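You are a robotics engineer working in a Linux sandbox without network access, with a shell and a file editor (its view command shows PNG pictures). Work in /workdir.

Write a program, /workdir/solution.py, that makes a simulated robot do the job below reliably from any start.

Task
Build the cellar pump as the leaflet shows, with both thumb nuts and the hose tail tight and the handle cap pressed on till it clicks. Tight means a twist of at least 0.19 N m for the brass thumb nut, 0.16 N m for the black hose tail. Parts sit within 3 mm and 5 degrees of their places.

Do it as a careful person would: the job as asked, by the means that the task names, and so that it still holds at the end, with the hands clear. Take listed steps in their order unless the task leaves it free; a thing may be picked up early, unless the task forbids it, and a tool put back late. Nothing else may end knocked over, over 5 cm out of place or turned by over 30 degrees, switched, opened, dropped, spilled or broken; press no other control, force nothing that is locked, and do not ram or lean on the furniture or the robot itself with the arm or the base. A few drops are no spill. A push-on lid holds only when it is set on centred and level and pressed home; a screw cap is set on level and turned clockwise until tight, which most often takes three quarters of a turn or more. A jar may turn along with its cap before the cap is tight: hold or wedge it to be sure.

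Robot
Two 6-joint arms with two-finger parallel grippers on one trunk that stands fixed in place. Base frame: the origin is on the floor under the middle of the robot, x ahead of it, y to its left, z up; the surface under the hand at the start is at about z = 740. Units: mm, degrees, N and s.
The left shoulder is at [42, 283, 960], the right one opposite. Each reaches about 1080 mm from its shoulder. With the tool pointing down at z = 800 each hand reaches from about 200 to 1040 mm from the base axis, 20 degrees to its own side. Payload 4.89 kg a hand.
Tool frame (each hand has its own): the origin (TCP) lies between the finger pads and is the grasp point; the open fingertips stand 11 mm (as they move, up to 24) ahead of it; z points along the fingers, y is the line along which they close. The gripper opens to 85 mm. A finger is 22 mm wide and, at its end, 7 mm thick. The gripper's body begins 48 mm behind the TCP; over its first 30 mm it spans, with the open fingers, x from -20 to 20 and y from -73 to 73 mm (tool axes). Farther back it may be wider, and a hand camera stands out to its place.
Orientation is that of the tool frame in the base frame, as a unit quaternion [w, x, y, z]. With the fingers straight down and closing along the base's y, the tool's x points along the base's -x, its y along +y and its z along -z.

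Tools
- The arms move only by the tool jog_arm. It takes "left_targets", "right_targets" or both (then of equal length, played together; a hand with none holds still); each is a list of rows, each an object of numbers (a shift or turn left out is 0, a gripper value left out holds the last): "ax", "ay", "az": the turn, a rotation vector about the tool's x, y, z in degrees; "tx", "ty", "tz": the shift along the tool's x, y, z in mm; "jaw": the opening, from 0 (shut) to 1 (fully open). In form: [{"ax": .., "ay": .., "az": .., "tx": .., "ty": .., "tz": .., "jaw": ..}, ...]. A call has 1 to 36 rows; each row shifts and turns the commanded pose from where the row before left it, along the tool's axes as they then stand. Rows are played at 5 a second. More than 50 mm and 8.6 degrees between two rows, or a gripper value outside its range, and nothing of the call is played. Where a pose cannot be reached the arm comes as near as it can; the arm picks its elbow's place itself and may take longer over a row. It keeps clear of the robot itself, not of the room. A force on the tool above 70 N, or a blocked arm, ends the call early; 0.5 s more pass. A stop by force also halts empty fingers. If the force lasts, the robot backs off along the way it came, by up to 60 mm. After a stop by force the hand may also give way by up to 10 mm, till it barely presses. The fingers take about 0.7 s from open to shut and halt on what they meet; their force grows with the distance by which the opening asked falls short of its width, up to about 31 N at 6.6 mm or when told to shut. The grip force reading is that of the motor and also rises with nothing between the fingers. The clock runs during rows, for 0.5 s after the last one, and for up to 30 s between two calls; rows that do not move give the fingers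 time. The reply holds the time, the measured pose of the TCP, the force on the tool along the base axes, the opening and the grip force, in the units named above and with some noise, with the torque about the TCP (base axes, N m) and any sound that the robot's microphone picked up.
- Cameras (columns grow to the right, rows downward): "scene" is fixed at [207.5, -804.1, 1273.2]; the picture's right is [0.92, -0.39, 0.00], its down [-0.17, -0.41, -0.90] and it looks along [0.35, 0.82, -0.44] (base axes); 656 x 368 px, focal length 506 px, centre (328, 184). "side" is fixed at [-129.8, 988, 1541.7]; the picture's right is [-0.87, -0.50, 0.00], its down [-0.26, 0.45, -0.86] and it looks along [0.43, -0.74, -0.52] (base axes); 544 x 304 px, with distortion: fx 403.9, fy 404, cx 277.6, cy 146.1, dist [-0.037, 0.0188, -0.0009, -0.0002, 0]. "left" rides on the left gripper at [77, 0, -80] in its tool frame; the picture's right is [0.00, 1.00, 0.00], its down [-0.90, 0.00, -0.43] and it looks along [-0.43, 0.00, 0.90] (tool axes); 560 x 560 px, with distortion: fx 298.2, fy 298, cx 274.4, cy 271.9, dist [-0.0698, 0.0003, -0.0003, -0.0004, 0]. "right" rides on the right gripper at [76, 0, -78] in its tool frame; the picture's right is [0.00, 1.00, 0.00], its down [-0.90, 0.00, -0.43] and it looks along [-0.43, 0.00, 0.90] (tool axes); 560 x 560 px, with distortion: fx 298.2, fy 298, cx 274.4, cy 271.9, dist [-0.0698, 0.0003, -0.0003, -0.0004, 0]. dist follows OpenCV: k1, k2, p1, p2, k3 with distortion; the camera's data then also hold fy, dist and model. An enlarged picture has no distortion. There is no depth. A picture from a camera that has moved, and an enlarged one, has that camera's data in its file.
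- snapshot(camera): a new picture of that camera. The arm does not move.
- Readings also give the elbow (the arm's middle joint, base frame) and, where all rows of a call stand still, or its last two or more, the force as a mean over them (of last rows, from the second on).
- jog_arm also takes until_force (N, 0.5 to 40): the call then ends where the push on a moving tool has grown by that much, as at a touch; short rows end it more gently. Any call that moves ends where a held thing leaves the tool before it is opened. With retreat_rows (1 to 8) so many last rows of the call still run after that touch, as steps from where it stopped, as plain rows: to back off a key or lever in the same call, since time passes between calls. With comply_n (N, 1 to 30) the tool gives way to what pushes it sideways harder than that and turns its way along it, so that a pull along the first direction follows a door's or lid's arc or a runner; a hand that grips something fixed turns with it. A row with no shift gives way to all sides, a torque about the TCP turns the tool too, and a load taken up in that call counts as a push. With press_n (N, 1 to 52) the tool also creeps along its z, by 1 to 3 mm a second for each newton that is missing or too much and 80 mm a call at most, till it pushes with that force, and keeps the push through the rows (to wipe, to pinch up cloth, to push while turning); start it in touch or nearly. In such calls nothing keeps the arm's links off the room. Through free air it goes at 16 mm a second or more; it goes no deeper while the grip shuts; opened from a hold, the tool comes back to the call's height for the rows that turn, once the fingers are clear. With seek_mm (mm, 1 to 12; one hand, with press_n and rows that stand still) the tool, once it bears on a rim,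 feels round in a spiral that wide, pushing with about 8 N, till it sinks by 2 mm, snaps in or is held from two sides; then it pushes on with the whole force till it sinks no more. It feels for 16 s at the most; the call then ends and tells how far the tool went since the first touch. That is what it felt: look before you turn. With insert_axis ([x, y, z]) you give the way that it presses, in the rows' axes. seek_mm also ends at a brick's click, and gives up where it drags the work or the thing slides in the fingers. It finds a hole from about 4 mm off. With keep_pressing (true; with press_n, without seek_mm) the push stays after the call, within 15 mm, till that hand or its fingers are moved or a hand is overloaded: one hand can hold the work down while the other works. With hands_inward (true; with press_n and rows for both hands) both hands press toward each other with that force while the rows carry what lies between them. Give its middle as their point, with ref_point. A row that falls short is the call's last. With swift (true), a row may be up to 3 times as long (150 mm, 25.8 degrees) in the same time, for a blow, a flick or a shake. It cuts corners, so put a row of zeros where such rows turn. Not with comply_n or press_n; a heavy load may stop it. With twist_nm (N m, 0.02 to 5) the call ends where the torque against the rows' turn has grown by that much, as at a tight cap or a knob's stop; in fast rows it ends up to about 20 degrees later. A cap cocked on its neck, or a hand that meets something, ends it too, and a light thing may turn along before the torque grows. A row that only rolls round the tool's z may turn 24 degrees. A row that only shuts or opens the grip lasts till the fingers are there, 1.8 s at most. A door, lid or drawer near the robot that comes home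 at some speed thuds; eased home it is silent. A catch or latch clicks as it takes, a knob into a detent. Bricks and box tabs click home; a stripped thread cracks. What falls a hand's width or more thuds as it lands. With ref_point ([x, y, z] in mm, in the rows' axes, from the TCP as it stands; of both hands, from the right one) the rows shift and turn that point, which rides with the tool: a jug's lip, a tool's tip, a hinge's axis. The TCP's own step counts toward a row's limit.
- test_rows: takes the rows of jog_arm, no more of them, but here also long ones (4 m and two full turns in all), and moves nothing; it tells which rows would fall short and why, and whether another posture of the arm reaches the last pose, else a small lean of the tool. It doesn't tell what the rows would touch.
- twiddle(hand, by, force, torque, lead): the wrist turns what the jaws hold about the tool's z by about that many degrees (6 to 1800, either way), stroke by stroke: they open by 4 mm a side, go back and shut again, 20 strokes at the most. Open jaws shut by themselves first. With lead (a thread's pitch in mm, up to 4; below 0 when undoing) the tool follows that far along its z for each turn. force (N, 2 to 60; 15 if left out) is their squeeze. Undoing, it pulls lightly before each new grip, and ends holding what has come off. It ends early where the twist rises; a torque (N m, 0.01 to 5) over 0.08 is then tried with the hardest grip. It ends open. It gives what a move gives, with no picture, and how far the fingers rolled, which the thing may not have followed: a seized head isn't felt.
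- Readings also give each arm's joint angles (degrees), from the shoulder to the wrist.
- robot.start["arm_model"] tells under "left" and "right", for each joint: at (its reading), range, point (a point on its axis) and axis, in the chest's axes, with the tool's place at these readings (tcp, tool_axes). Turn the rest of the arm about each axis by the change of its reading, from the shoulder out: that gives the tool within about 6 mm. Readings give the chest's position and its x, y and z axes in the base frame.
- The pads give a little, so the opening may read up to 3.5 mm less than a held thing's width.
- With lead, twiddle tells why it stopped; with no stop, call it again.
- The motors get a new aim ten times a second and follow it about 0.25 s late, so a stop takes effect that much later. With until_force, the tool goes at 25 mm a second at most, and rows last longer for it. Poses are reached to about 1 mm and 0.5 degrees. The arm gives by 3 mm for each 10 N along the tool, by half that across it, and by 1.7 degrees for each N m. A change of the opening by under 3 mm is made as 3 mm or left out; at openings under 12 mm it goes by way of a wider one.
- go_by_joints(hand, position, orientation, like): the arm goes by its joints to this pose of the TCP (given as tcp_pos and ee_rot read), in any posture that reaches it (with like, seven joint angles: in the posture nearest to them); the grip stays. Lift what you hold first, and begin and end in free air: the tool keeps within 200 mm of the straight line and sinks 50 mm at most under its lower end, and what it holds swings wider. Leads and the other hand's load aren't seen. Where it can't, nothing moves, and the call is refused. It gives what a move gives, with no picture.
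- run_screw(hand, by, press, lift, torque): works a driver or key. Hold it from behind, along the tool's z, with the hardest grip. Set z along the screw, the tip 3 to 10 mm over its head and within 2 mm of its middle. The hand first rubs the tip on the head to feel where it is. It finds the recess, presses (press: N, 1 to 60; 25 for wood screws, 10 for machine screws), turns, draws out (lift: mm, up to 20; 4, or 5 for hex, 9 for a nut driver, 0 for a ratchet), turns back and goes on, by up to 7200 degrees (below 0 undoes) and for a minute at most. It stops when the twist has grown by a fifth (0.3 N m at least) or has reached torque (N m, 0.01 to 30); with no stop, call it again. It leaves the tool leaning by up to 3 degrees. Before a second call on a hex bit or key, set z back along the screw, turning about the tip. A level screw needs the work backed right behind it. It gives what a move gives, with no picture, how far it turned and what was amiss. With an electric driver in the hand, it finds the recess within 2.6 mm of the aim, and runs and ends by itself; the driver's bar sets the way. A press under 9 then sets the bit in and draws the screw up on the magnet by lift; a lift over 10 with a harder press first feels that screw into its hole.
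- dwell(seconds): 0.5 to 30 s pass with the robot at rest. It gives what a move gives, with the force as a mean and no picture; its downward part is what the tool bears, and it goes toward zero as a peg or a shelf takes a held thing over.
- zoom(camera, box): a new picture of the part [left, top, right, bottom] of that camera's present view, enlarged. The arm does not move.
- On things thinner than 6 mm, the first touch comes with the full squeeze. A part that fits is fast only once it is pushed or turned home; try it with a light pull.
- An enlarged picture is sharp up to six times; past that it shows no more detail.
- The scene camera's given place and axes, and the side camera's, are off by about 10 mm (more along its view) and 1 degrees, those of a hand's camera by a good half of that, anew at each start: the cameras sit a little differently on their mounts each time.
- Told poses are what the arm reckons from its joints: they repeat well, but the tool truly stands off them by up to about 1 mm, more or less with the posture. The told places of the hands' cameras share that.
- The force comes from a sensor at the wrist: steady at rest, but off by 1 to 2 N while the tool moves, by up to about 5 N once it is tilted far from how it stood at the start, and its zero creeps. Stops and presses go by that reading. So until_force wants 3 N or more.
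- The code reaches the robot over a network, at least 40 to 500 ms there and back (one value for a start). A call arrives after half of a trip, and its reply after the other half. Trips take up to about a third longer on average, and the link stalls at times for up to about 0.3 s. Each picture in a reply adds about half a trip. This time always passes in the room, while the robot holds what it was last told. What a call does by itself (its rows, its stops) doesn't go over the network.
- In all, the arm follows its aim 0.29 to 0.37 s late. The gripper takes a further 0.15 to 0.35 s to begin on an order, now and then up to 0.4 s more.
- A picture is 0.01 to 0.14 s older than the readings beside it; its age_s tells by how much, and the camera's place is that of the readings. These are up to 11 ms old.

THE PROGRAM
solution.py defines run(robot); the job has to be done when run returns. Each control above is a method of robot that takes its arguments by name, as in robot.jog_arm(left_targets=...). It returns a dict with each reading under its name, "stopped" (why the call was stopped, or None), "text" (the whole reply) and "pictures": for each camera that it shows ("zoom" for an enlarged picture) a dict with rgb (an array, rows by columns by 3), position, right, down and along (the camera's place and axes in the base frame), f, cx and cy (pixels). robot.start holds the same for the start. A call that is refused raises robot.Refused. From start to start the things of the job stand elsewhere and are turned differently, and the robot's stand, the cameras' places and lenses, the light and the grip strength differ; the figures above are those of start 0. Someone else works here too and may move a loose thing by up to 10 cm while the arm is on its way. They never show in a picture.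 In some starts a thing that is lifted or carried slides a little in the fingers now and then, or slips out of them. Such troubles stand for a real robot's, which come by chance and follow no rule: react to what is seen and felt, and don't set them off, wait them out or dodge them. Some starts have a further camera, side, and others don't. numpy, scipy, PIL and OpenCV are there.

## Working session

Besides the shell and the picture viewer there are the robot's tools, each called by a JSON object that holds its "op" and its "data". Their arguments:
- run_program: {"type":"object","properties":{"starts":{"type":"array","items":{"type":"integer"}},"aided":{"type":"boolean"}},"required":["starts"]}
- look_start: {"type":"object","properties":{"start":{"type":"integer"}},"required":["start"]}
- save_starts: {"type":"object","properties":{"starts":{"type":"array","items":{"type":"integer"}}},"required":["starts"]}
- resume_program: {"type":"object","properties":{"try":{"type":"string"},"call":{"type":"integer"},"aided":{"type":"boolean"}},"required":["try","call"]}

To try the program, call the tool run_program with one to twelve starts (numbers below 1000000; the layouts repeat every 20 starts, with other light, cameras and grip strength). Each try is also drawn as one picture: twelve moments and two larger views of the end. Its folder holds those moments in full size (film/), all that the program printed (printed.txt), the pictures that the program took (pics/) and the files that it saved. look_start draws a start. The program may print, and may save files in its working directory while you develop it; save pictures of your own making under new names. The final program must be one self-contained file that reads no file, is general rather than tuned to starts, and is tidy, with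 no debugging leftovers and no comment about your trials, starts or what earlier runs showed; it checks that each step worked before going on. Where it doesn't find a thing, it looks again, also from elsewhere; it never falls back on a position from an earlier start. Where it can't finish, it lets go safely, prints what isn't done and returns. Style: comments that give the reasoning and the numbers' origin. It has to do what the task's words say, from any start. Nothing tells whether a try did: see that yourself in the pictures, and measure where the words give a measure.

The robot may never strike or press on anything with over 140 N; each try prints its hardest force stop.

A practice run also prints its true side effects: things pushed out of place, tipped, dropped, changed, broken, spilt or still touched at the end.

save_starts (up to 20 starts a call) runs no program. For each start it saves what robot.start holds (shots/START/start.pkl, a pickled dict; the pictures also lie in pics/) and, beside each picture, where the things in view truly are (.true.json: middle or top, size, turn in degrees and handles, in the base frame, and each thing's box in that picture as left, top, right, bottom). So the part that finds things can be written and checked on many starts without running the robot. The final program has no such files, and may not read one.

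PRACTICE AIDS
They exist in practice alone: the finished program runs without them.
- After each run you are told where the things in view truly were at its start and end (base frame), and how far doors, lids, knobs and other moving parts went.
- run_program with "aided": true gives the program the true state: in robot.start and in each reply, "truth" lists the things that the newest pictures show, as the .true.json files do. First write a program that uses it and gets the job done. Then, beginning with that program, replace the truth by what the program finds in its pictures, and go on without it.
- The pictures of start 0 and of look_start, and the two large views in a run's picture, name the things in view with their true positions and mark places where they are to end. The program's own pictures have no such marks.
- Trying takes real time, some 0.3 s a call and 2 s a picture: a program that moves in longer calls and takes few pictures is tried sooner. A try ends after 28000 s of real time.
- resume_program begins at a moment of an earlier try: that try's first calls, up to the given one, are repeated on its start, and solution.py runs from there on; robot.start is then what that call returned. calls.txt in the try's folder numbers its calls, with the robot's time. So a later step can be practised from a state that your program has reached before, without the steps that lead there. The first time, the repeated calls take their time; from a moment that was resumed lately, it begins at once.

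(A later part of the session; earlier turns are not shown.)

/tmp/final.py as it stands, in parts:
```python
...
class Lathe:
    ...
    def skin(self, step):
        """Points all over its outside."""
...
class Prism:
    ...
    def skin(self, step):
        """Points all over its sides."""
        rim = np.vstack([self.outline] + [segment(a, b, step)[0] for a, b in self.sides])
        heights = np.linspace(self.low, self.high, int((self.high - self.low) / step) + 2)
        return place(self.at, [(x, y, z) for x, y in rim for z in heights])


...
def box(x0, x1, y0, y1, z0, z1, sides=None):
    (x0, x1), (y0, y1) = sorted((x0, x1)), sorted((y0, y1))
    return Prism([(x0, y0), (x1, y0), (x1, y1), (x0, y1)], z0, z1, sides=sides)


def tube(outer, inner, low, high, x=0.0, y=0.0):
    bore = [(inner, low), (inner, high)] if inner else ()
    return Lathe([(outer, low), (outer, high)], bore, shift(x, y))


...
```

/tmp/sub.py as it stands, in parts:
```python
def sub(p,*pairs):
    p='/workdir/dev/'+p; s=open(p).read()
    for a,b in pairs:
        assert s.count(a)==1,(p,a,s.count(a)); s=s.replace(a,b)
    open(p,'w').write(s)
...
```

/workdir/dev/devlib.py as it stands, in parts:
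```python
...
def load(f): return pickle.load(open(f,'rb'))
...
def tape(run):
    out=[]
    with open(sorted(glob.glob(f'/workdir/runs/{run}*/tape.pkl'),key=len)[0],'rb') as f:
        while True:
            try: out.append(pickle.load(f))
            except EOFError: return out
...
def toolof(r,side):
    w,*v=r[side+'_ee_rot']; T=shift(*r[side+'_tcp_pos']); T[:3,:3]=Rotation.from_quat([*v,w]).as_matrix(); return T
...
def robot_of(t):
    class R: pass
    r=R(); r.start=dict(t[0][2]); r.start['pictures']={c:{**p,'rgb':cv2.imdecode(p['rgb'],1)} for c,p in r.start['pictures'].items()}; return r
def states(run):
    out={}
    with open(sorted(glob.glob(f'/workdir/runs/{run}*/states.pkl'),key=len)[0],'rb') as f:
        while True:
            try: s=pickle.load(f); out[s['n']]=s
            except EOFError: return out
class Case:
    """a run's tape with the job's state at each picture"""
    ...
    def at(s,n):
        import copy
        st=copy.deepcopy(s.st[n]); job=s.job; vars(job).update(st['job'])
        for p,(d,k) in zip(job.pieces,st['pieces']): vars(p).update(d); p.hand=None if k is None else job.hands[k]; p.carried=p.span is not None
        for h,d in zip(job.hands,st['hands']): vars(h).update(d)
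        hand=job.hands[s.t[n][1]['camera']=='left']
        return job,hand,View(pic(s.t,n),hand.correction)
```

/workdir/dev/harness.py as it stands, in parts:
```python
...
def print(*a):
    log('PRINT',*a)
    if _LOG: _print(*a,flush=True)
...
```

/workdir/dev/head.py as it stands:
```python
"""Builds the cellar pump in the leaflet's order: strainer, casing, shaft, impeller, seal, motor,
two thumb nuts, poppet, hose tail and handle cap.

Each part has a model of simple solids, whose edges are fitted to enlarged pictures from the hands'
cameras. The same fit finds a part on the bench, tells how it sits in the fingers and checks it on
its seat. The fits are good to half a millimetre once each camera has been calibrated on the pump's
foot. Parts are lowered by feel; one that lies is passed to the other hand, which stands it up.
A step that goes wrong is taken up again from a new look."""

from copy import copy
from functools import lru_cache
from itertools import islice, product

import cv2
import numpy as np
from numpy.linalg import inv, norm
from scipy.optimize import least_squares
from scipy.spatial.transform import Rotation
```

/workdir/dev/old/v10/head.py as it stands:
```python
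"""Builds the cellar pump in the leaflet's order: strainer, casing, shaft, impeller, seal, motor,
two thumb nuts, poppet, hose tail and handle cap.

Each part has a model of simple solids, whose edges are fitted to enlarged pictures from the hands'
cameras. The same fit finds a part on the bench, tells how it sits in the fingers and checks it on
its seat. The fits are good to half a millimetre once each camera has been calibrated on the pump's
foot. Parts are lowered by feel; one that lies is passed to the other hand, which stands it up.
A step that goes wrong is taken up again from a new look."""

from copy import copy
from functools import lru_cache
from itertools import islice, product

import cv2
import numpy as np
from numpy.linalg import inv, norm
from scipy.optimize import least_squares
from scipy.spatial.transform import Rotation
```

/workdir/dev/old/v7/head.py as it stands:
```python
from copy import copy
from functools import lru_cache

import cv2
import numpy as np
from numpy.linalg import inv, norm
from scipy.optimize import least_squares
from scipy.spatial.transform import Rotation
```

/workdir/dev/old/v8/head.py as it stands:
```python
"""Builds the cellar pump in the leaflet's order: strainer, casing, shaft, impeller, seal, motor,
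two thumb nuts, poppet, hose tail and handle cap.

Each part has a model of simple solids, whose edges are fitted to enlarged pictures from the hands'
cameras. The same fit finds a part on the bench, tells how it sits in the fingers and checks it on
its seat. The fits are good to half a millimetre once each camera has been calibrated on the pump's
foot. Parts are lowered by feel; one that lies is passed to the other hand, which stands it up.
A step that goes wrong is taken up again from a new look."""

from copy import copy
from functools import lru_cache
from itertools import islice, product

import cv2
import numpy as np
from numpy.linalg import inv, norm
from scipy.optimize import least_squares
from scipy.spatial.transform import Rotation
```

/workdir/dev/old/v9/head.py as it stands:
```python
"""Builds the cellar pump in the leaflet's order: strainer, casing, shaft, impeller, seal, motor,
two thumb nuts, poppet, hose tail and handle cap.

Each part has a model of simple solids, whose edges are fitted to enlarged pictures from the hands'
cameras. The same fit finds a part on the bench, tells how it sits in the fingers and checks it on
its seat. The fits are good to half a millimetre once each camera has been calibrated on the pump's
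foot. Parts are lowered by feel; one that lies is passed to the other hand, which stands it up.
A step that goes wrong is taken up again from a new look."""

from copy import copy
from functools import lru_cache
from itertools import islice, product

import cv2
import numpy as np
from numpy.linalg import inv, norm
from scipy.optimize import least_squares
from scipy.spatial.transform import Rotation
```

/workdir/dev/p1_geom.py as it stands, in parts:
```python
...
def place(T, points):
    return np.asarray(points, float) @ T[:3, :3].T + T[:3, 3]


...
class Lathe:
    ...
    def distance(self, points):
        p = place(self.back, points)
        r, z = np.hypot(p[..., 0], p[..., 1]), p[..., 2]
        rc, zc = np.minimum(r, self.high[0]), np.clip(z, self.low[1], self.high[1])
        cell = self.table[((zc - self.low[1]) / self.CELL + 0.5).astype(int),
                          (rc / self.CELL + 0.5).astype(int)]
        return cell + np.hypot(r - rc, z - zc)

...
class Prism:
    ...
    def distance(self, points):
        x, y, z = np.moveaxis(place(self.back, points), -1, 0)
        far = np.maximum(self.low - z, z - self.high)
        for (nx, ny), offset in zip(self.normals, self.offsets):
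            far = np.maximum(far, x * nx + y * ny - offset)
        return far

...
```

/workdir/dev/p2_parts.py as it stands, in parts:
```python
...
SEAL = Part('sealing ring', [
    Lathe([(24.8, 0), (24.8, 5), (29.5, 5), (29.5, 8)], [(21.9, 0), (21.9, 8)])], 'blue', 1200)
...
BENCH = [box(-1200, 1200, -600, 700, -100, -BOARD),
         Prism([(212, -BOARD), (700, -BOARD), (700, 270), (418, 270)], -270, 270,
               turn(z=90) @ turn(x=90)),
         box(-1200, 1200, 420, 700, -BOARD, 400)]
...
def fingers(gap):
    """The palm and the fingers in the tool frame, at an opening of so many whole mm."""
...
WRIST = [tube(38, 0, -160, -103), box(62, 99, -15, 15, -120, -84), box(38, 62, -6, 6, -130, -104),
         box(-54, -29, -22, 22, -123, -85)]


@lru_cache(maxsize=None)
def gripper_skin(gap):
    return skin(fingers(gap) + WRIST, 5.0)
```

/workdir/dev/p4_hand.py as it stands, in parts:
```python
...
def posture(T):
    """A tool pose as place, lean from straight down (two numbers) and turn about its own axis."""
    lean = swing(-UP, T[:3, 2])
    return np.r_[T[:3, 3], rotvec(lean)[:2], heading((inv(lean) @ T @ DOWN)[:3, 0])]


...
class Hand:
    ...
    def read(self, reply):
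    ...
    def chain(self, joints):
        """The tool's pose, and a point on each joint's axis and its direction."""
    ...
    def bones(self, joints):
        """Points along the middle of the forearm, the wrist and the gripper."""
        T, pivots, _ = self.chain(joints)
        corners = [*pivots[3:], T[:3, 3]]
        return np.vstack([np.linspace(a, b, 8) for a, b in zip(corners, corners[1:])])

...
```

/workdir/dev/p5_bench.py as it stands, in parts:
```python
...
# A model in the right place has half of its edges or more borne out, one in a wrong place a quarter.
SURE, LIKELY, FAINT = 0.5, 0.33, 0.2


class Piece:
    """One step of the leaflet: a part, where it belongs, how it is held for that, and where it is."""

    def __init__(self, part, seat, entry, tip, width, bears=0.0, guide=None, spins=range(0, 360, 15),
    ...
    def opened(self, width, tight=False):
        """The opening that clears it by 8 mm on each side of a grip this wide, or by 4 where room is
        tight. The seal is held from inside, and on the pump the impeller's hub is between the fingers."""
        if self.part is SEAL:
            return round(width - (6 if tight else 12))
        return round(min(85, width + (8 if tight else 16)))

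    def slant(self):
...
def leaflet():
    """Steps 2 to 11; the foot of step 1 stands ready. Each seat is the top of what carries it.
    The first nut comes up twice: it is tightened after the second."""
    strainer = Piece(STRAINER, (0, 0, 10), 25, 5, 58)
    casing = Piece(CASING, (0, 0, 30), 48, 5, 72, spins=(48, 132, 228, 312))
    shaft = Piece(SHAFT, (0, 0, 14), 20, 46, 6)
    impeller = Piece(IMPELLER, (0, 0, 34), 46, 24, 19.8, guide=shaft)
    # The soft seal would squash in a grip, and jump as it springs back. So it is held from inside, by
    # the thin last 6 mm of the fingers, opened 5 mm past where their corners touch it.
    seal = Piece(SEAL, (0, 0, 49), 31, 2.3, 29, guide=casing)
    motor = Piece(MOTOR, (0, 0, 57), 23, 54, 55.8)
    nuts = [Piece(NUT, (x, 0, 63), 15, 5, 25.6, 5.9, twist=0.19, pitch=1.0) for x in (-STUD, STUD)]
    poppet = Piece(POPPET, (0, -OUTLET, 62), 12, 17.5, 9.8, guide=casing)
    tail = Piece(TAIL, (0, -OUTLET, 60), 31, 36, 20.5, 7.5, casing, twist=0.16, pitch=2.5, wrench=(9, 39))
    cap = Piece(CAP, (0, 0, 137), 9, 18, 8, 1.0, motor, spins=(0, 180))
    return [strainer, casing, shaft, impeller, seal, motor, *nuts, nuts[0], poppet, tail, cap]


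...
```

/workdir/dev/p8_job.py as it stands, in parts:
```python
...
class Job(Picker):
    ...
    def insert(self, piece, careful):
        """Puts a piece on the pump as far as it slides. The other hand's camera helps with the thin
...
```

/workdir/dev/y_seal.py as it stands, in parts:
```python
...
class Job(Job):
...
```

```bash
cd /workdir; grep -l "leant\|hardest" runs/*/log.txt | while read f; do echo "$f: $(grep -o 'the [a-z]* [a-z]* leant[^|]*' $f | sort -u | tr '\n' ';') $(grep -o 'hardest at [0-9]* N' $f | tail -1)"; done; cd dev; cat > /tmp/a.py <<'E'
exec(open('/workdir/dev/devlib.py').read())
c=Case('039_start69')
job,hand,view=c.at(183)
print(place(inv(hand.zero_tool),hand.pivots)); print(hand.axes)
for n in (182,184,193,195):
    r=c.t[n][2]; q=np.array(r['right_joint angles']); T,p,a=hand.chain(q)
    b=place(inv(job.foot),hand.bones(q)); d=distance(BENCH[1:],b)
    print(n,q,'\n',place(inv(job.foot),p[3:]),d.round())
E
python3 /tmp/a.py; cat p1_geom.py | sed -n 1,222p | grep -n "^def \|^class "
```

```text
runs/039_start61/log.txt: the right wrist leant on something, up to 5 N; 
runs/039_start69/log.txt: the right wrist leant on something, up to 22 N ;the right wrist leant on something, up to 4 N ;the right wrist leant on something, up to 6 N ; hardest at 70 N
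[[ 478.73 -262.14  104.8 ]
 [ 513.36 -128.57  104.8 ]
 [ 513.36 -128.57  104.8 ]
 [ 437.39 -244.23 -317.9 ]
 [  65.   -147.77 -242.3 ]
 [  96.85  -24.81 -242.3 ]
 [   0.1     0.2  -142.3 ]]
[[ 0.    0.    1.  ]
 [-0.25  0.97  0.  ]
 [ 0.    0.    0.  ]
 [-0.25  0.97  0.  ]
 [ 0.25 -0.97  0.  ]
 [-0.97 -0.25  0.  ]
 [-0.   -0.   -1.  ]]
182 [ 4.6 69.7  0.  21.8 45.  63.7 23.4] 
 [[ 387.1  -101.62  355.65]
 [ 354.14  288.9   345.32]
 [ 227.56  278.21  345.32]
 [ 183.1   278.28  211.13]] [470. 424. 378. 332. 286. 241. 187. 131. 131. 133. 134. 136. 137. 139. 140. 142. 142. 142. 135. 123. 112. 101.  89.  78.  78.  82.  86.  90.  93.  97. 101. 105.]
184 [ 4.5 70.4  0.  22.1 44.1 63.  22.5] 
 [[387.65 -99.78 350.77]
 [355.38 290.55 333.61]
 [228.79 280.08 333.61]
 [183.58 276.11 199.72]] [466. 419. 373. 326. 280. 233. 185. 129. 129. 131. 132. 134. 135. 137. 138. 140. 140. 138. 127. 116. 106.  95.  84.  73.  73.  78.  82.  86.  91.  95. 100. 104.]
193 [ 4.6 68.9  0.  23.2 46.3 63.6 23.4] 
 [[ 387.28 -103.71  361.2 ]
 [ 354.32  286.68  346.77]
 [ 227.75  275.99  346.77]
 [ 182.99  277.74  212.69]] [475. 429. 383. 336. 290. 244. 189. 133. 133. 135. 136. 138. 139. 141. 142. 144. 144. 144. 137. 125. 114. 102.  91.  79.  79.  83.  87.  90.  94.  98. 101. 105.]
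195 [ 9.1 58.6  0.  58.7 70.2 59.  25.8] 
 [[ 361.92 -141.39  429.63]
 [ 305.47  202.36  249.78]
 [ 180.13  181.77  249.78]
 [ 128.46  178.64  118.22]] [546. 491. 436. 381. 327. 272. 217. 162. 162. 165. 167. 169. 172. 174. 176. 179. 179. 168. 157. 147. 136. 125. 114. 104. 104. 108. 113. 117. 122. 126. 131. 135.]
6:def unit(v):
11:def shift(x=0.0, y=0.0, z=0.0):
17:def turn(x=0.0, y=0.0, z=0.0):
24:def rotvec(T):
28:def place(T, points):
32:def angle(a, b):
36:def swing(a, b):
44:def about(point, T):
49:def heading(v):
53:def wrap(a, period=360.0):
57:def best_first(choices):
62:def best_of(choices):
69:def segment(a, b, step):
76:class Lathe:
133:class Prism:
163:class Placed:
180:def box(x0, x1, y0, y1, z0, z1, sides=None):
185:def tube(outer, inner, low, high, x=0.0, y=0.0):
190:def rod(a, b, radius):
195:def distance(solids, points):
200:def skin(solids, step):
204:def edges(solids, eye, step):
209:def hidden(solids, points, eye):
```

```bash
cd /workdir; grep -n "leant" runs/039_start61/log.txt | cut -c1-150; ls runs/039_start69 runs/039_start69/film | head -50; cd dev; cat > /tmp/a.py <<'E'
exec(open('/workdir/dev/devlib.py').read())
import glob,os
for run in sorted(glob.glob('/workdir/runs/03[6-9]*')):
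    if not os.path.exists(run+'/states.pkl'): continue
    run=os.path.basename(run)
    t=tape(run); st=states(run); job=Job(robot_of(t)); foot=st[max(st)]['job']['foot']
    out=[]
    for n,(name,kw,r) in enumerate(x[:3] for x in t):
        for h in job.hands:
            if h.side+'_joint angles' in r and name=='jog_arm' and h.side+'_targets' in kw:
                b=place(inv(foot),h.bones(np.array(r[h.side+'_joint angles'])))[:24]
                d=distance(BENCH,b); out.append((round(d.min()),n,h.side[0],int(d.argmin()),'LEANT' if 'leant' in r['text'] else ''))
    print(run,sorted(out)[:4],[o for o in out if o[4]])
E
python3 /tmp/a.py
```

```text
682:#304 626s        ~ jog_arm the right wrist leant on something, up to 5 N
runs/039_start69:
calls.txt
ck_0.pkl
ck_1.pkl
ck_10.pkl
ck_11.pkl
ck_12.pkl
ck_2.pkl
ck_3.pkl
ck_4.pkl
film
film.png
log.txt
pics
printed.txt
solution.py
states.pkl
tape.pkl

runs/039_start69/film:
00_0s.png
01_30s.png
02_51s.png
03_76s.png
04_135s.png
05_171s.png
06_206s.png
07_262s.png
08_327s.png
09_418s.png
10_491s.png
11_605s.png
036_start111 [(166, 48, 'l', 23, ''), (166, 50, 'l', 23, ''), (170, 367, 'r', 23, ''), (170, 369, 'r', 23, '')] []
036_start32 [(159, 346, 'r', 23, ''), (159, 348, 'r', 23, ''), (160, 349, 'r', 23, ''), (171, 117, 'l', 23, '')] []
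036_start41 [(129, 190, 'l', 23, ''), (129, 192, 'l', 23, ''), (153, 321, 'r', 23, ''), (153, 323, 'r', 23, '')] []
036_start50 [(137, 165, 'l', 23, ''), (137, 167, 'l', 23, ''), (166, 48, 'l', 23, ''), (166, 50, 'l', 23, '')] []
036_start52 [(157, 301, 'r', 23, ''), (158, 303, 'r', 23, ''), (158, 304, 'r', 23, ''), (158, 316, 'r', 23, '')] []
036_start55 [(132, 165, 'r', 23, ''), (134, 167, 'r', 23, ''), (134, 168, 'r', 23, ''), (153, 132, 'r', 23, '')] []
036_start60 [(162, 121, 'r', 23, ''), (162, 123, 'r', 23, ''), (171, 106, 'l', 23, ''), (172, 108, 'l', 23, '')] []
036_start61 [(99, 219, 'l', 23, ''), (100, 199, 'l', 23, ''), (101, 201, 'l', 23, ''), (101, 202, 'l', 23, '')] []
036_start62 [(150, 138, 'l', 23, ''), (150, 140, 'l', 23, ''), (168, 335, 'r', 23, ''), (168, 337, 'r', 23, '')] []
036_start63 [(172, 92, 'r', 23, ''), (173, 94, 'r', 23, ''), (173, 105, 'l', 23, ''), (173, 107, 'l', 23, '')] []
036_start64 [(173, 99, 'l', 23, ''), (174, 101, 'l', 23, ''), (176, 60, 'l', 23, ''), (176, 62, 'l', 23, '')] []
036_start65 [(160, 89, 'l', 23, ''), (161, 91, 'l', 23, ''), (170, 48, 'l', 23, ''), (170, 50, 'l', 23, '')] []
037_start64 [(174, 102, 'l', 23, ''), (176, 103, 'l', 23, ''), (176, 104, 'l', 23, ''), (176, 105, 'l', 23, '')] []
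038_start60 [(175, 60, 'l', 23, ''), (175, 62, 'l', 23, ''), (175, 108, 'l', 23, ''), (175, 109, 'l', 23, '')] []
038_start61 [(174, 120, 'l', 23, ''), (174, 121, 'l', 23, ''), (175, 70, 'l', 23, ''), (176, 72, 'l', 23, '')] []
038_start62 [(175, 123, 'l', 23, ''), (175, 124, 'l', 23, ''), (176, 61, 'l', 23, ''), (176, 77, 'l', 23, '')] []
038_start63 [(173, 95, 'r', 23, ''), (173, 97, 'r', 23, ''), (174, 59, 'l', 23, ''), (175, 61, 'l', 23, '')] []
038_start64 [(175, 124, 'l', 23, ''), (175, 125, 'l', 23, ''), (176, 48, 'l', 23, ''), (176, 76, 'l', 23, '')] []
038_start65 [(160, 96, 'l', 23, ''), (160, 98, 'l', 23, ''), (170, 48, 'l', 23, ''), (170, 50, 'l', 23, '')] []
038_start66 [(175, 59, 'l', 23, ''), (175, 61, 'l', 23, ''), (176, 108, 'l', 23, ''), (176, 109, 'l', 23, '')] []
038_start67 [(173, 113, 'l', 23, ''), (173, 114, 'l', 23, ''), (173, 115, 'l', 23, ''), (174, 63, 'l', 23, '')] []
038_start68 [(175, 106, 'l', 23, ''), (175, 107, 'l', 23, ''), (176, 64, 'l', 23, ''), (176, 66, 'l', 23, '')] []
038_start69 [(170, 59, 'l', 23, ''), (170, 61, 'l', 23, ''), (175, 112, 'l', 23, ''), (176, 111, 'l', 23, '')] []
038_start71 [(164, 48, 'l', 23, ''), (164, 50, 'l', 23, ''), (174, 109, 'l', 23, ''), (175, 64, 'l', 23, '')] []
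038_start72 [(175, 74, 'l', 23, ''), (175, 76, 'l', 23, ''), (175, 118, 'l', 23, ''), (175, 119, 'l', 23, '')] []
039_start60 [(142, 137, 'l', 23, ''), (175, 101, 'l', 23, ''), (175, 102, 'l', 23, ''), (176, 60, 'l', 23, '')] []
039_start61 [(83, 302, 'r', 23, ''), (101, 304, 'r', 23, 'LEANT'), (101, 306, 'r', 23, ''), (102, 308, 'r', 23, '')] [(101, 304, 'r', 23, 'LEANT')]
039_start63 [(103, 309, 'r', 23, ''), (104, 304, 'r', 23, ''), (104, 305, 'r', 23, ''), (104, 306, 'r', 23, '')] []
039_start65 [(160, 92, 'l', 23, ''), (161, 94, 'l', 23, ''), (169, 48, 'l', 23, ''), (169, 50, 'l', 23, '')] []
039_start66 [(175, 121, 'l', 23, ''), (175, 122, 'l', 23, ''), (176, 59, 'l', 23, ''), (176, 61, 'l', 23, '')] []
039_start69 [(73, 184, 'r', 23, 'LEANT'), (73, 185, 'r', 23, ''), (78, 182, 'r', 23, 'LEANT'), (79, 193, 'r', 23, '')] [(78, 182, 'r', 23, 'LEANT'), (73, 184, 'r', 23, 'LEANT'), (104, 195, 'r', 23, 'LEANT')]
039_start72 [(136, 207, 'r', 23, ''), (136, 209, 'r', 23, ''), (137, 211, 'r', 23, ''), (137, 212, 'r', 23, '')] []
039_start73 [(169, 48, 'l', 23, ''), (170, 50, 'l', 23, ''), (175, 62, 'l', 23, ''), (175, 64, 'l', 23, '')] []
```

View /workdir/runs/039_start69/film/09_418s.png

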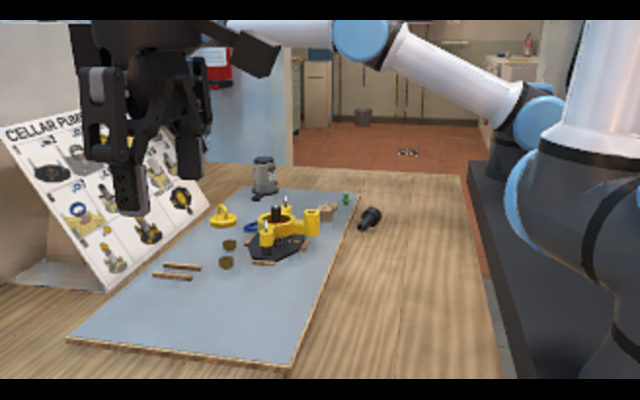

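```bash
cd /workdir/dev; cat > /tmp/a.py <<'E'
exec(open('/workdir/dev/devlib.py').read())
for run,ns in (('039_start61',(302,304)),('039_start69',(182,184,193,195))):
    t=tape(run); st=states(run); job=Job(robot_of(t)); foot=st[max(st)]['job']['foot']; h=job.hands[0]
    for n in ns:
        r=t[n][2]; q=np.array(r['right_joint angles']); T,p,a=h.chain(q)
        print(run,n,posture(T),'\n',place(inv(foot),p[4:]).round().tolist(), [l for l in r['text'].split('\n') if 'leant' in l])
E
python3 /tmp/a.py; ls ../shots/0; python3 -c "
import json;d=json.load(open('/workdir/shots/0/pics/000_scene.true.json'))
for t in (d['things'] if isinstance(d,dict) else d): print(t)" | cut -c1-250
```

```text
039_start61 302 [ 745.56 -195.61  877.54   26.72   41.55  -32.53] 
 [[326.0, 268.0, 352.0], [199.0, 270.0, 352.0], [159.0, 277.0, 217.0]] []
039_start61 304 [ 657.33 -138.18  786.39   27.02   41.43  -32.29] 
 [[275.0, 187.0, 259.0], [148.0, 179.0, 259.0], [102.0, 188.0, 126.0]] ['the right wrist leant on something, up to 5 N']
039_start69 182 [ 740.12 -123.2   875.01   25.73   45.06  -30.24] 
 [[354.0, 289.0, 345.0], [228.0, 278.0, 345.0], [183.0, 278.0, 211.0]] ['the right wrist leant on something, up to 6 N']
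039_start69 184 [ 735.65 -122.13  867.24   26.72   46.6   -30.29] 
 [[355.0, 291.0, 334.0], [229.0, 280.0, 334.0], [184.0, 276.0, 200.0]] ['the right wrist leant on something, up to 22 N']
039_start69 193 [ 740.71 -122.77  875.52   25.79   44.4   -30.09] 
 [[354.0, 287.0, 347.0], [228.0, 276.0, 347.0], [183.0, 278.0, 213.0]] []
039_start69 195 [638.17 -65.35 786.89  27.4   46.87 -30.46] 
 [[305.0, 202.0, 250.0], [180.0, 182.0, 250.0], [128.0, 179.0, 118.0]] ['the right wrist leant on something, up to 4 N']
pics
start.pkl
{'name': 'slotted strainer ring', 'centre': [471.0, 187.0, 762.0], 'size': [58.0, 58.0, 20.0], 'yaw': -179.0, 'tilt': 0, 'foot_top_z': [752.0, 772.0], 'box': [238, 184, 265, 203]}
{'name': 'yellow pump casing', 'centre': [634.0, 310.0, 774.0], 'size': [156.0, 119.0, 44.0], 'yaw': 156.0, 'tilt': 0, 'foot_top_z': [752.0, 796.0], 'box': [267, 141, 330, 175]}
{'name': 'white ceramic shaft', 'centre': [495.0, -145.0, 785.0], 'size': [6.0, 6.0, 66.0], 'yaw': -90.0, 'tilt': 0, 'foot_top_z': [752.0, 818.0], 'box': [319, 242, 323, 264]}
{'name': 'red impeller', 'centre': [580.0, -155.0, 773.0], 'size': [47.0, 45.0, 43.0], 'yaw': -90.0, 'tilt': 0, 'foot_top_z': [752.0, 795.0], 'box': [355, 243, 381, 275]}
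{'name': 'blue sealing ring', 'centre': [693.0, 155.0, 765.0], 'size': [59.0, 59.0, 8.0], 'yaw': -90.0, 'tilt': 0, 'foot_top_z': [761.0, 769.0], 'box': [335, 173, 360, 186]}
{'name': 'pump motor', 'centre': [737.0, -294.0, 796.0], 'size': [156.0, 68.0, 88.0], 'yaw': 172.0, 'tilt': 0, 'foot_top_z': [752.0, 840.0], 'box': [449, 235, 535, 302]}
{'name': 'green valve poppet', 'centre': [399.0, -223.0, 754.0], 'size': [21.0, 21.0, 29.0], 'yaw': 175.0, 'tilt': 0, 'foot_top_z': [740.0, 769.0], 'box': [277, 308, 291, 327]}
{'name': 'brass thumb nut', 'centre': [662.0, 6.0, 760.0], 'size': [26.0, 26.0, 16.0], 'yaw': 21.0, 'tilt': 0, 'foot_top_z': [752.0, 768.0], 'box': [359, 206, 372, 218]}
{'name': 'brass thumb nut', 'centre': [603.0, -215.0, 760.0], 'size': [26.0, 26.0, 16.0], 'yaw': 173.0, 'tilt': 0, 'foot_top_z': [752.0, 768.0], 'box': [390, 270, 406, 285]}
{'name': 'black hose tail', 'centre': [489.0, -302.0, 769.0], 'size': [40.0, 40.0, 59.0], 'yaw': -154.0, 'tilt': 104, 'foot_top_z': [743.0, 796.0], 'box': [343, 301, 384, 346]}
{'name': 'yellow handle cap', 'centre': [695.0, -110.0, 774.0], 'size': [58.0, 58.0, 44.0], 'yaw': -90.0, 'tilt': 0, 'foot_top_z': [752.0, 796.0], 'box': [394, 218, 425, 248]}
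{'name': 'pump foot', 'centre': [560.0, 5.0, 791.0], 'size': [164.0, 100.0, 78.0], 'yaw': -90.0, 'tilt': 0, 'foot_top_z': [752.0, 830.0], 'box': [292, 178, 350, 248]}
{'name': 'pump work board', 'centre': [600.0, 5.0, 759.0], 'size': [700.0, 320.0, 38.0], 'yaw': -90.0, 'tilt': 0, 'foot_top_z': [740.0, 778.0], 'box': [220, 152, 525, 368]}
{'name': 'pump leaflet', 'centre': [872.0, 5.0, 873.0], 'size': [420.0, 193.0, 265.0], 'yaw': -90.0, 'tilt': 0, 'foot_top_z': [740.0, 1005.0], 'box': [366, 70, 566, 260]}
```

```bash
cd /workdir/dev; cat > /tmp/a.py <<'E'
exec(open('/workdir/dev/devlib.py').read())
for run,ns in (('039_start61',(302,304)),('039_start69',(182,184,193,195)),('039_start63',(302,304,309)),('036_start61',(199,219))):
    t=tape(run); st=states(run); job=Job(robot_of(t)); foot=st[max(st)]['job']['foot']
    for n in ns:
        if t[n][0]!='jog_arm': continue
        side=[k for k in t[n][1] if 'targets' in k][0].split('_')[0]
        T=inv(foot)@toolof(t[n][2],side)
        print(run,n,'leant' in t[n][2]['text'],[round(distance(BENCH,place(T,skin([tube(r,0,-L,-160)],15))).min()) for r,L in ((40,290),(45,300),(50,310))])
print(len(gripper_skin(30)),len(skin([tube(45,0,-300,-160)],15)))
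E
python3 /tmp/a.py; cat sub.py; grep -n "WRIST\|gripper_skin" p*.py
```

```text
039_start61 302 False [18, 8, -2]
039_start61 304 True [42, 35, 29]
039_start69 182 True [12, 1, -10]
039_start69 184 True [3, -5, -10]
039_start69 193 False [13, 2, -8]
039_start69 195 True [32, 24, 17]
039_start63 302 False [65, 60, 54]
039_start63 304 False [59, 53, 48]
039_start63 309 False [57, 51, 46]
036_start61 199 False [76, 71, 67]
036_start61 219 False [75, 70, 66]
3505 290
def sub(p,*pairs):
    p='/workdir/dev/'+p; s=open(p).read()
    for a,b in pairs:
        assert s.count(a)==1,(p,a,s.count(a)); s=s.replace(a,b)
    open(p,'w').write(s)
def between(p,a,b):
    s=open('/workdir/dev/'+p).read(); i=s.index(a); return s[i:s.index(b,i)]
p2_parts.py:134:WRIST = [tube(38, 0, -160, -103), box(62, 99, -15, 15, -120, -84), box(38, 62, -6, 6, -130, -104),
p2_parts.py:139:def gripper_skin(gap):
p2_parts.py:140:    return skin(fingers(gap) + WRIST, 5.0)
p5_bench.py:127:        points = gripper_skin(round(hand.gap))
p5_bench.py:131:            points = np.vstack([points[::2], gripper_skin(round(gap))[::2]])
p8_job.py:52:        giver = [Placed(fingers(round(gap)) + WRIST, held)]
p8_job.py:53:        rooms = [(distance(giver, place(grip, gripper_skin(piece.opened(width)))).min(), merit, grip)
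p8_job.py:65:        points = gripper_skin(piece.opened(piece.width, tight=True))
p8_job.py:92:            room = self.room(place(goal, gripper_skin(round(width))), [piece], 6) + 1
p8_job.py:94:                room = self.room(place(goal @ shift(z=-back), gripper_skin(gap)), [piece], room)
p8_job.py:137:        lowest = place(goal, gripper_skin(50))[:, 2].min()
p8_job.py:252:        points = np.vstack([gripper_skin(piece.opened(hand.gap)), place(piece.grasp, piece.part.skin)])
```

```bash
cd /workdir/dev; mkdir -p old/v11 && cp head.py p*.py old/v11/; cat > /tmp/e.py <<'E'
import sys; sys.path.insert(0,'/workdir/dev')
from sub import *
sub('p2_parts.py',
("""         box(-54, -29, -22, 22, -123, -85)]
""","""         box(-54, -29, -22, 22, -123, -85)]
WRIST_HOUSING = tube(50, 0, -310, -160)  # it comes near the leaflet when the tool leans that way
"""),
("    return skin(fingers(gap) + WRIST, 5.0)","    return np.vstack([skin(fingers(gap) + WRIST, 5.0), skin([WRIST_HOUSING], 15.0)])"))
sub('p5_bench.py',
("""        \"\"\"The opening that clears it by 8 mm on each side of a grip this wide, or by 4 where room is
        tight. The seal is held from inside, and on the pump the impeller's hub is between the fingers.\"\"\"
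        if self.part is SEAL:
            return round(width - (6 if tight else 12))
        return round(min(85, width + (8 if tight else 16)))
""","""        \"\"\"The opening that clears it by 8 mm on each side of a grip this wide, or by 4 where room is tight.\"\"\"
        return SEAL_CLEAR if self.part is SEAL else round(min(85, width + (8 if tight else 16)))
"""),
("""    # The soft seal would squash in a grip, and jump as it springs back. So it is held from inside, by
    # the thin last 6 mm of the fingers, opened 5 mm past where their corners touch it.
""",""),
("""SURE, LIKELY, FAINT = 0.5, 0.33, 0.2
""","""SURE, LIKELY, FAINT = 0.5, 0.33, 0.2
# The soft seal would squash in a grip, and jump as it springs back. So it is held from inside, by the thin
# last 6 mm of the fingers, opened 5 mm past where their corners touch it. At the smaller opening they clear
# both its bore and the impeller's hub, and their thick backs stay on top of it, where they cannot wedge.
SEAL_HELD, SEAL_CLEAR = 29, 23
"""),
("Piece(SEAL, (0, 0, 49), 31, 2.3, 29, guide=casing)","Piece(SEAL, (0, 0, 49), 31, 2.3, SEAL_HELD, guide=casing)"))
E
python3 /tmp/e.py; cat build.py | head -60; python3 mock.py 3,10,12 2>&1 | tail -8
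```

```text
"""build.py : dev solution.py with the harness; build.py resume RUN LABEL : from a checkpoint; build.py replay RUN UPTO [CKRUN LABEL]; build.py final : the clean program"""
import sys,glob,re,os,pickle
def source(extra=True):
    fs=['/workdir/dev/head.py']+sorted(glob.glob('/workdir/dev/p[0-9]*.py'))+(sorted(glob.glob('/workdir/dev/y_*.py')) if extra else [])
    return '\n\n\n'.join(open(f).read().strip('\n') for f in fs)+'\n'
def rundir(r): return sorted(glob.glob(f'/workdir/runs/{r}*'),key=len)[0]
def dev(a):
    tape=state=None; upto=0
    if a: tape=rundir(a[1])+'/tape.pkl'
    if a and a[0]=='resume': state=rundir(a[1])+f'/ck_{a[2]}.pkl'
    if a and a[0]=='replay':
        upto=int(a[2])
        if len(a)>3: state=rundir(a[3])+f'/ck_{a[4]}.pkl'
    if state and a[0]=='resume': print('resume at',os.path.basename(rundir(a[1])),'call',pickle.load(open(state,'rb'))['n'])
    return source()+f'\nREPLAY,UPTO,STATE={tape!r},{upto},{state!r}\n'+open('/workdir/dev/harness.py').read()
if __name__=='__main__':
    a=sys.argv[1:]
    if a==['final']:
        s=source(False); s=re.sub(r'^ *(log|checkpoint)\(.*\n','',s,flags=re.M)
    else: s=dev(a)
    compile(s,'solution.py','exec'); open('/workdir/solution.py','w').write(s); print(len(s.split('\n')),'lines')
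   t 723 [34, 27, 28, 27, 29, 26, 127, 151, 41, 23, 117, 25] calls 194 cpu 18 {'grip': (1.9, 195), 'bones/10': (25.6, 504), 'gripF': (14.1, 234), 'load': (22.9, 613), 'hands': (11.5, 602)} [0.0, 0.0, 0.0, 0.0, 0.0, 0.0, 0.0, 0.0, 0.0, 0.0, 0.0]
== layout 10
With the valve poppet: the valve poppet cannot be handed over.
The pump is built.
   t 779 [36, 28, 28, 27, 28, 25, 125, 151, 41, 70, 124, 28] calls 211 cpu 29 {'grip': (1.9, 198), 'bones/10': (25.7, 497), 'gripF': (16.7, 513), 'load': (21.0, 617), 'hands': (8.4, 607)} [0.0, 0.0, 0.0, 0.0, 0.0, 0.0, 0.0, 0.0, 0.0, 0.0, 0.0]
== layout 12
The pump is built.
   t 722 [34, 28, 28, 27, 29, 25, 128, 148, 41, 24, 117, 27] calls 194 cpu 18 {'grip': (2.0, 195), 'bones/10': (25.3, 535), 'gripF': (13.7, 378), 'load': (23.3, 611), 'hands': (10.4, 599)} [0.0, 0.0, 0.0, 0.0, 0.0, 0.0, 0.0, 0.0, 0.0, 0.0, 0.0]
```

```bash
cd /workdir; python3 dev/build.py
```

```text
2198 lines
```

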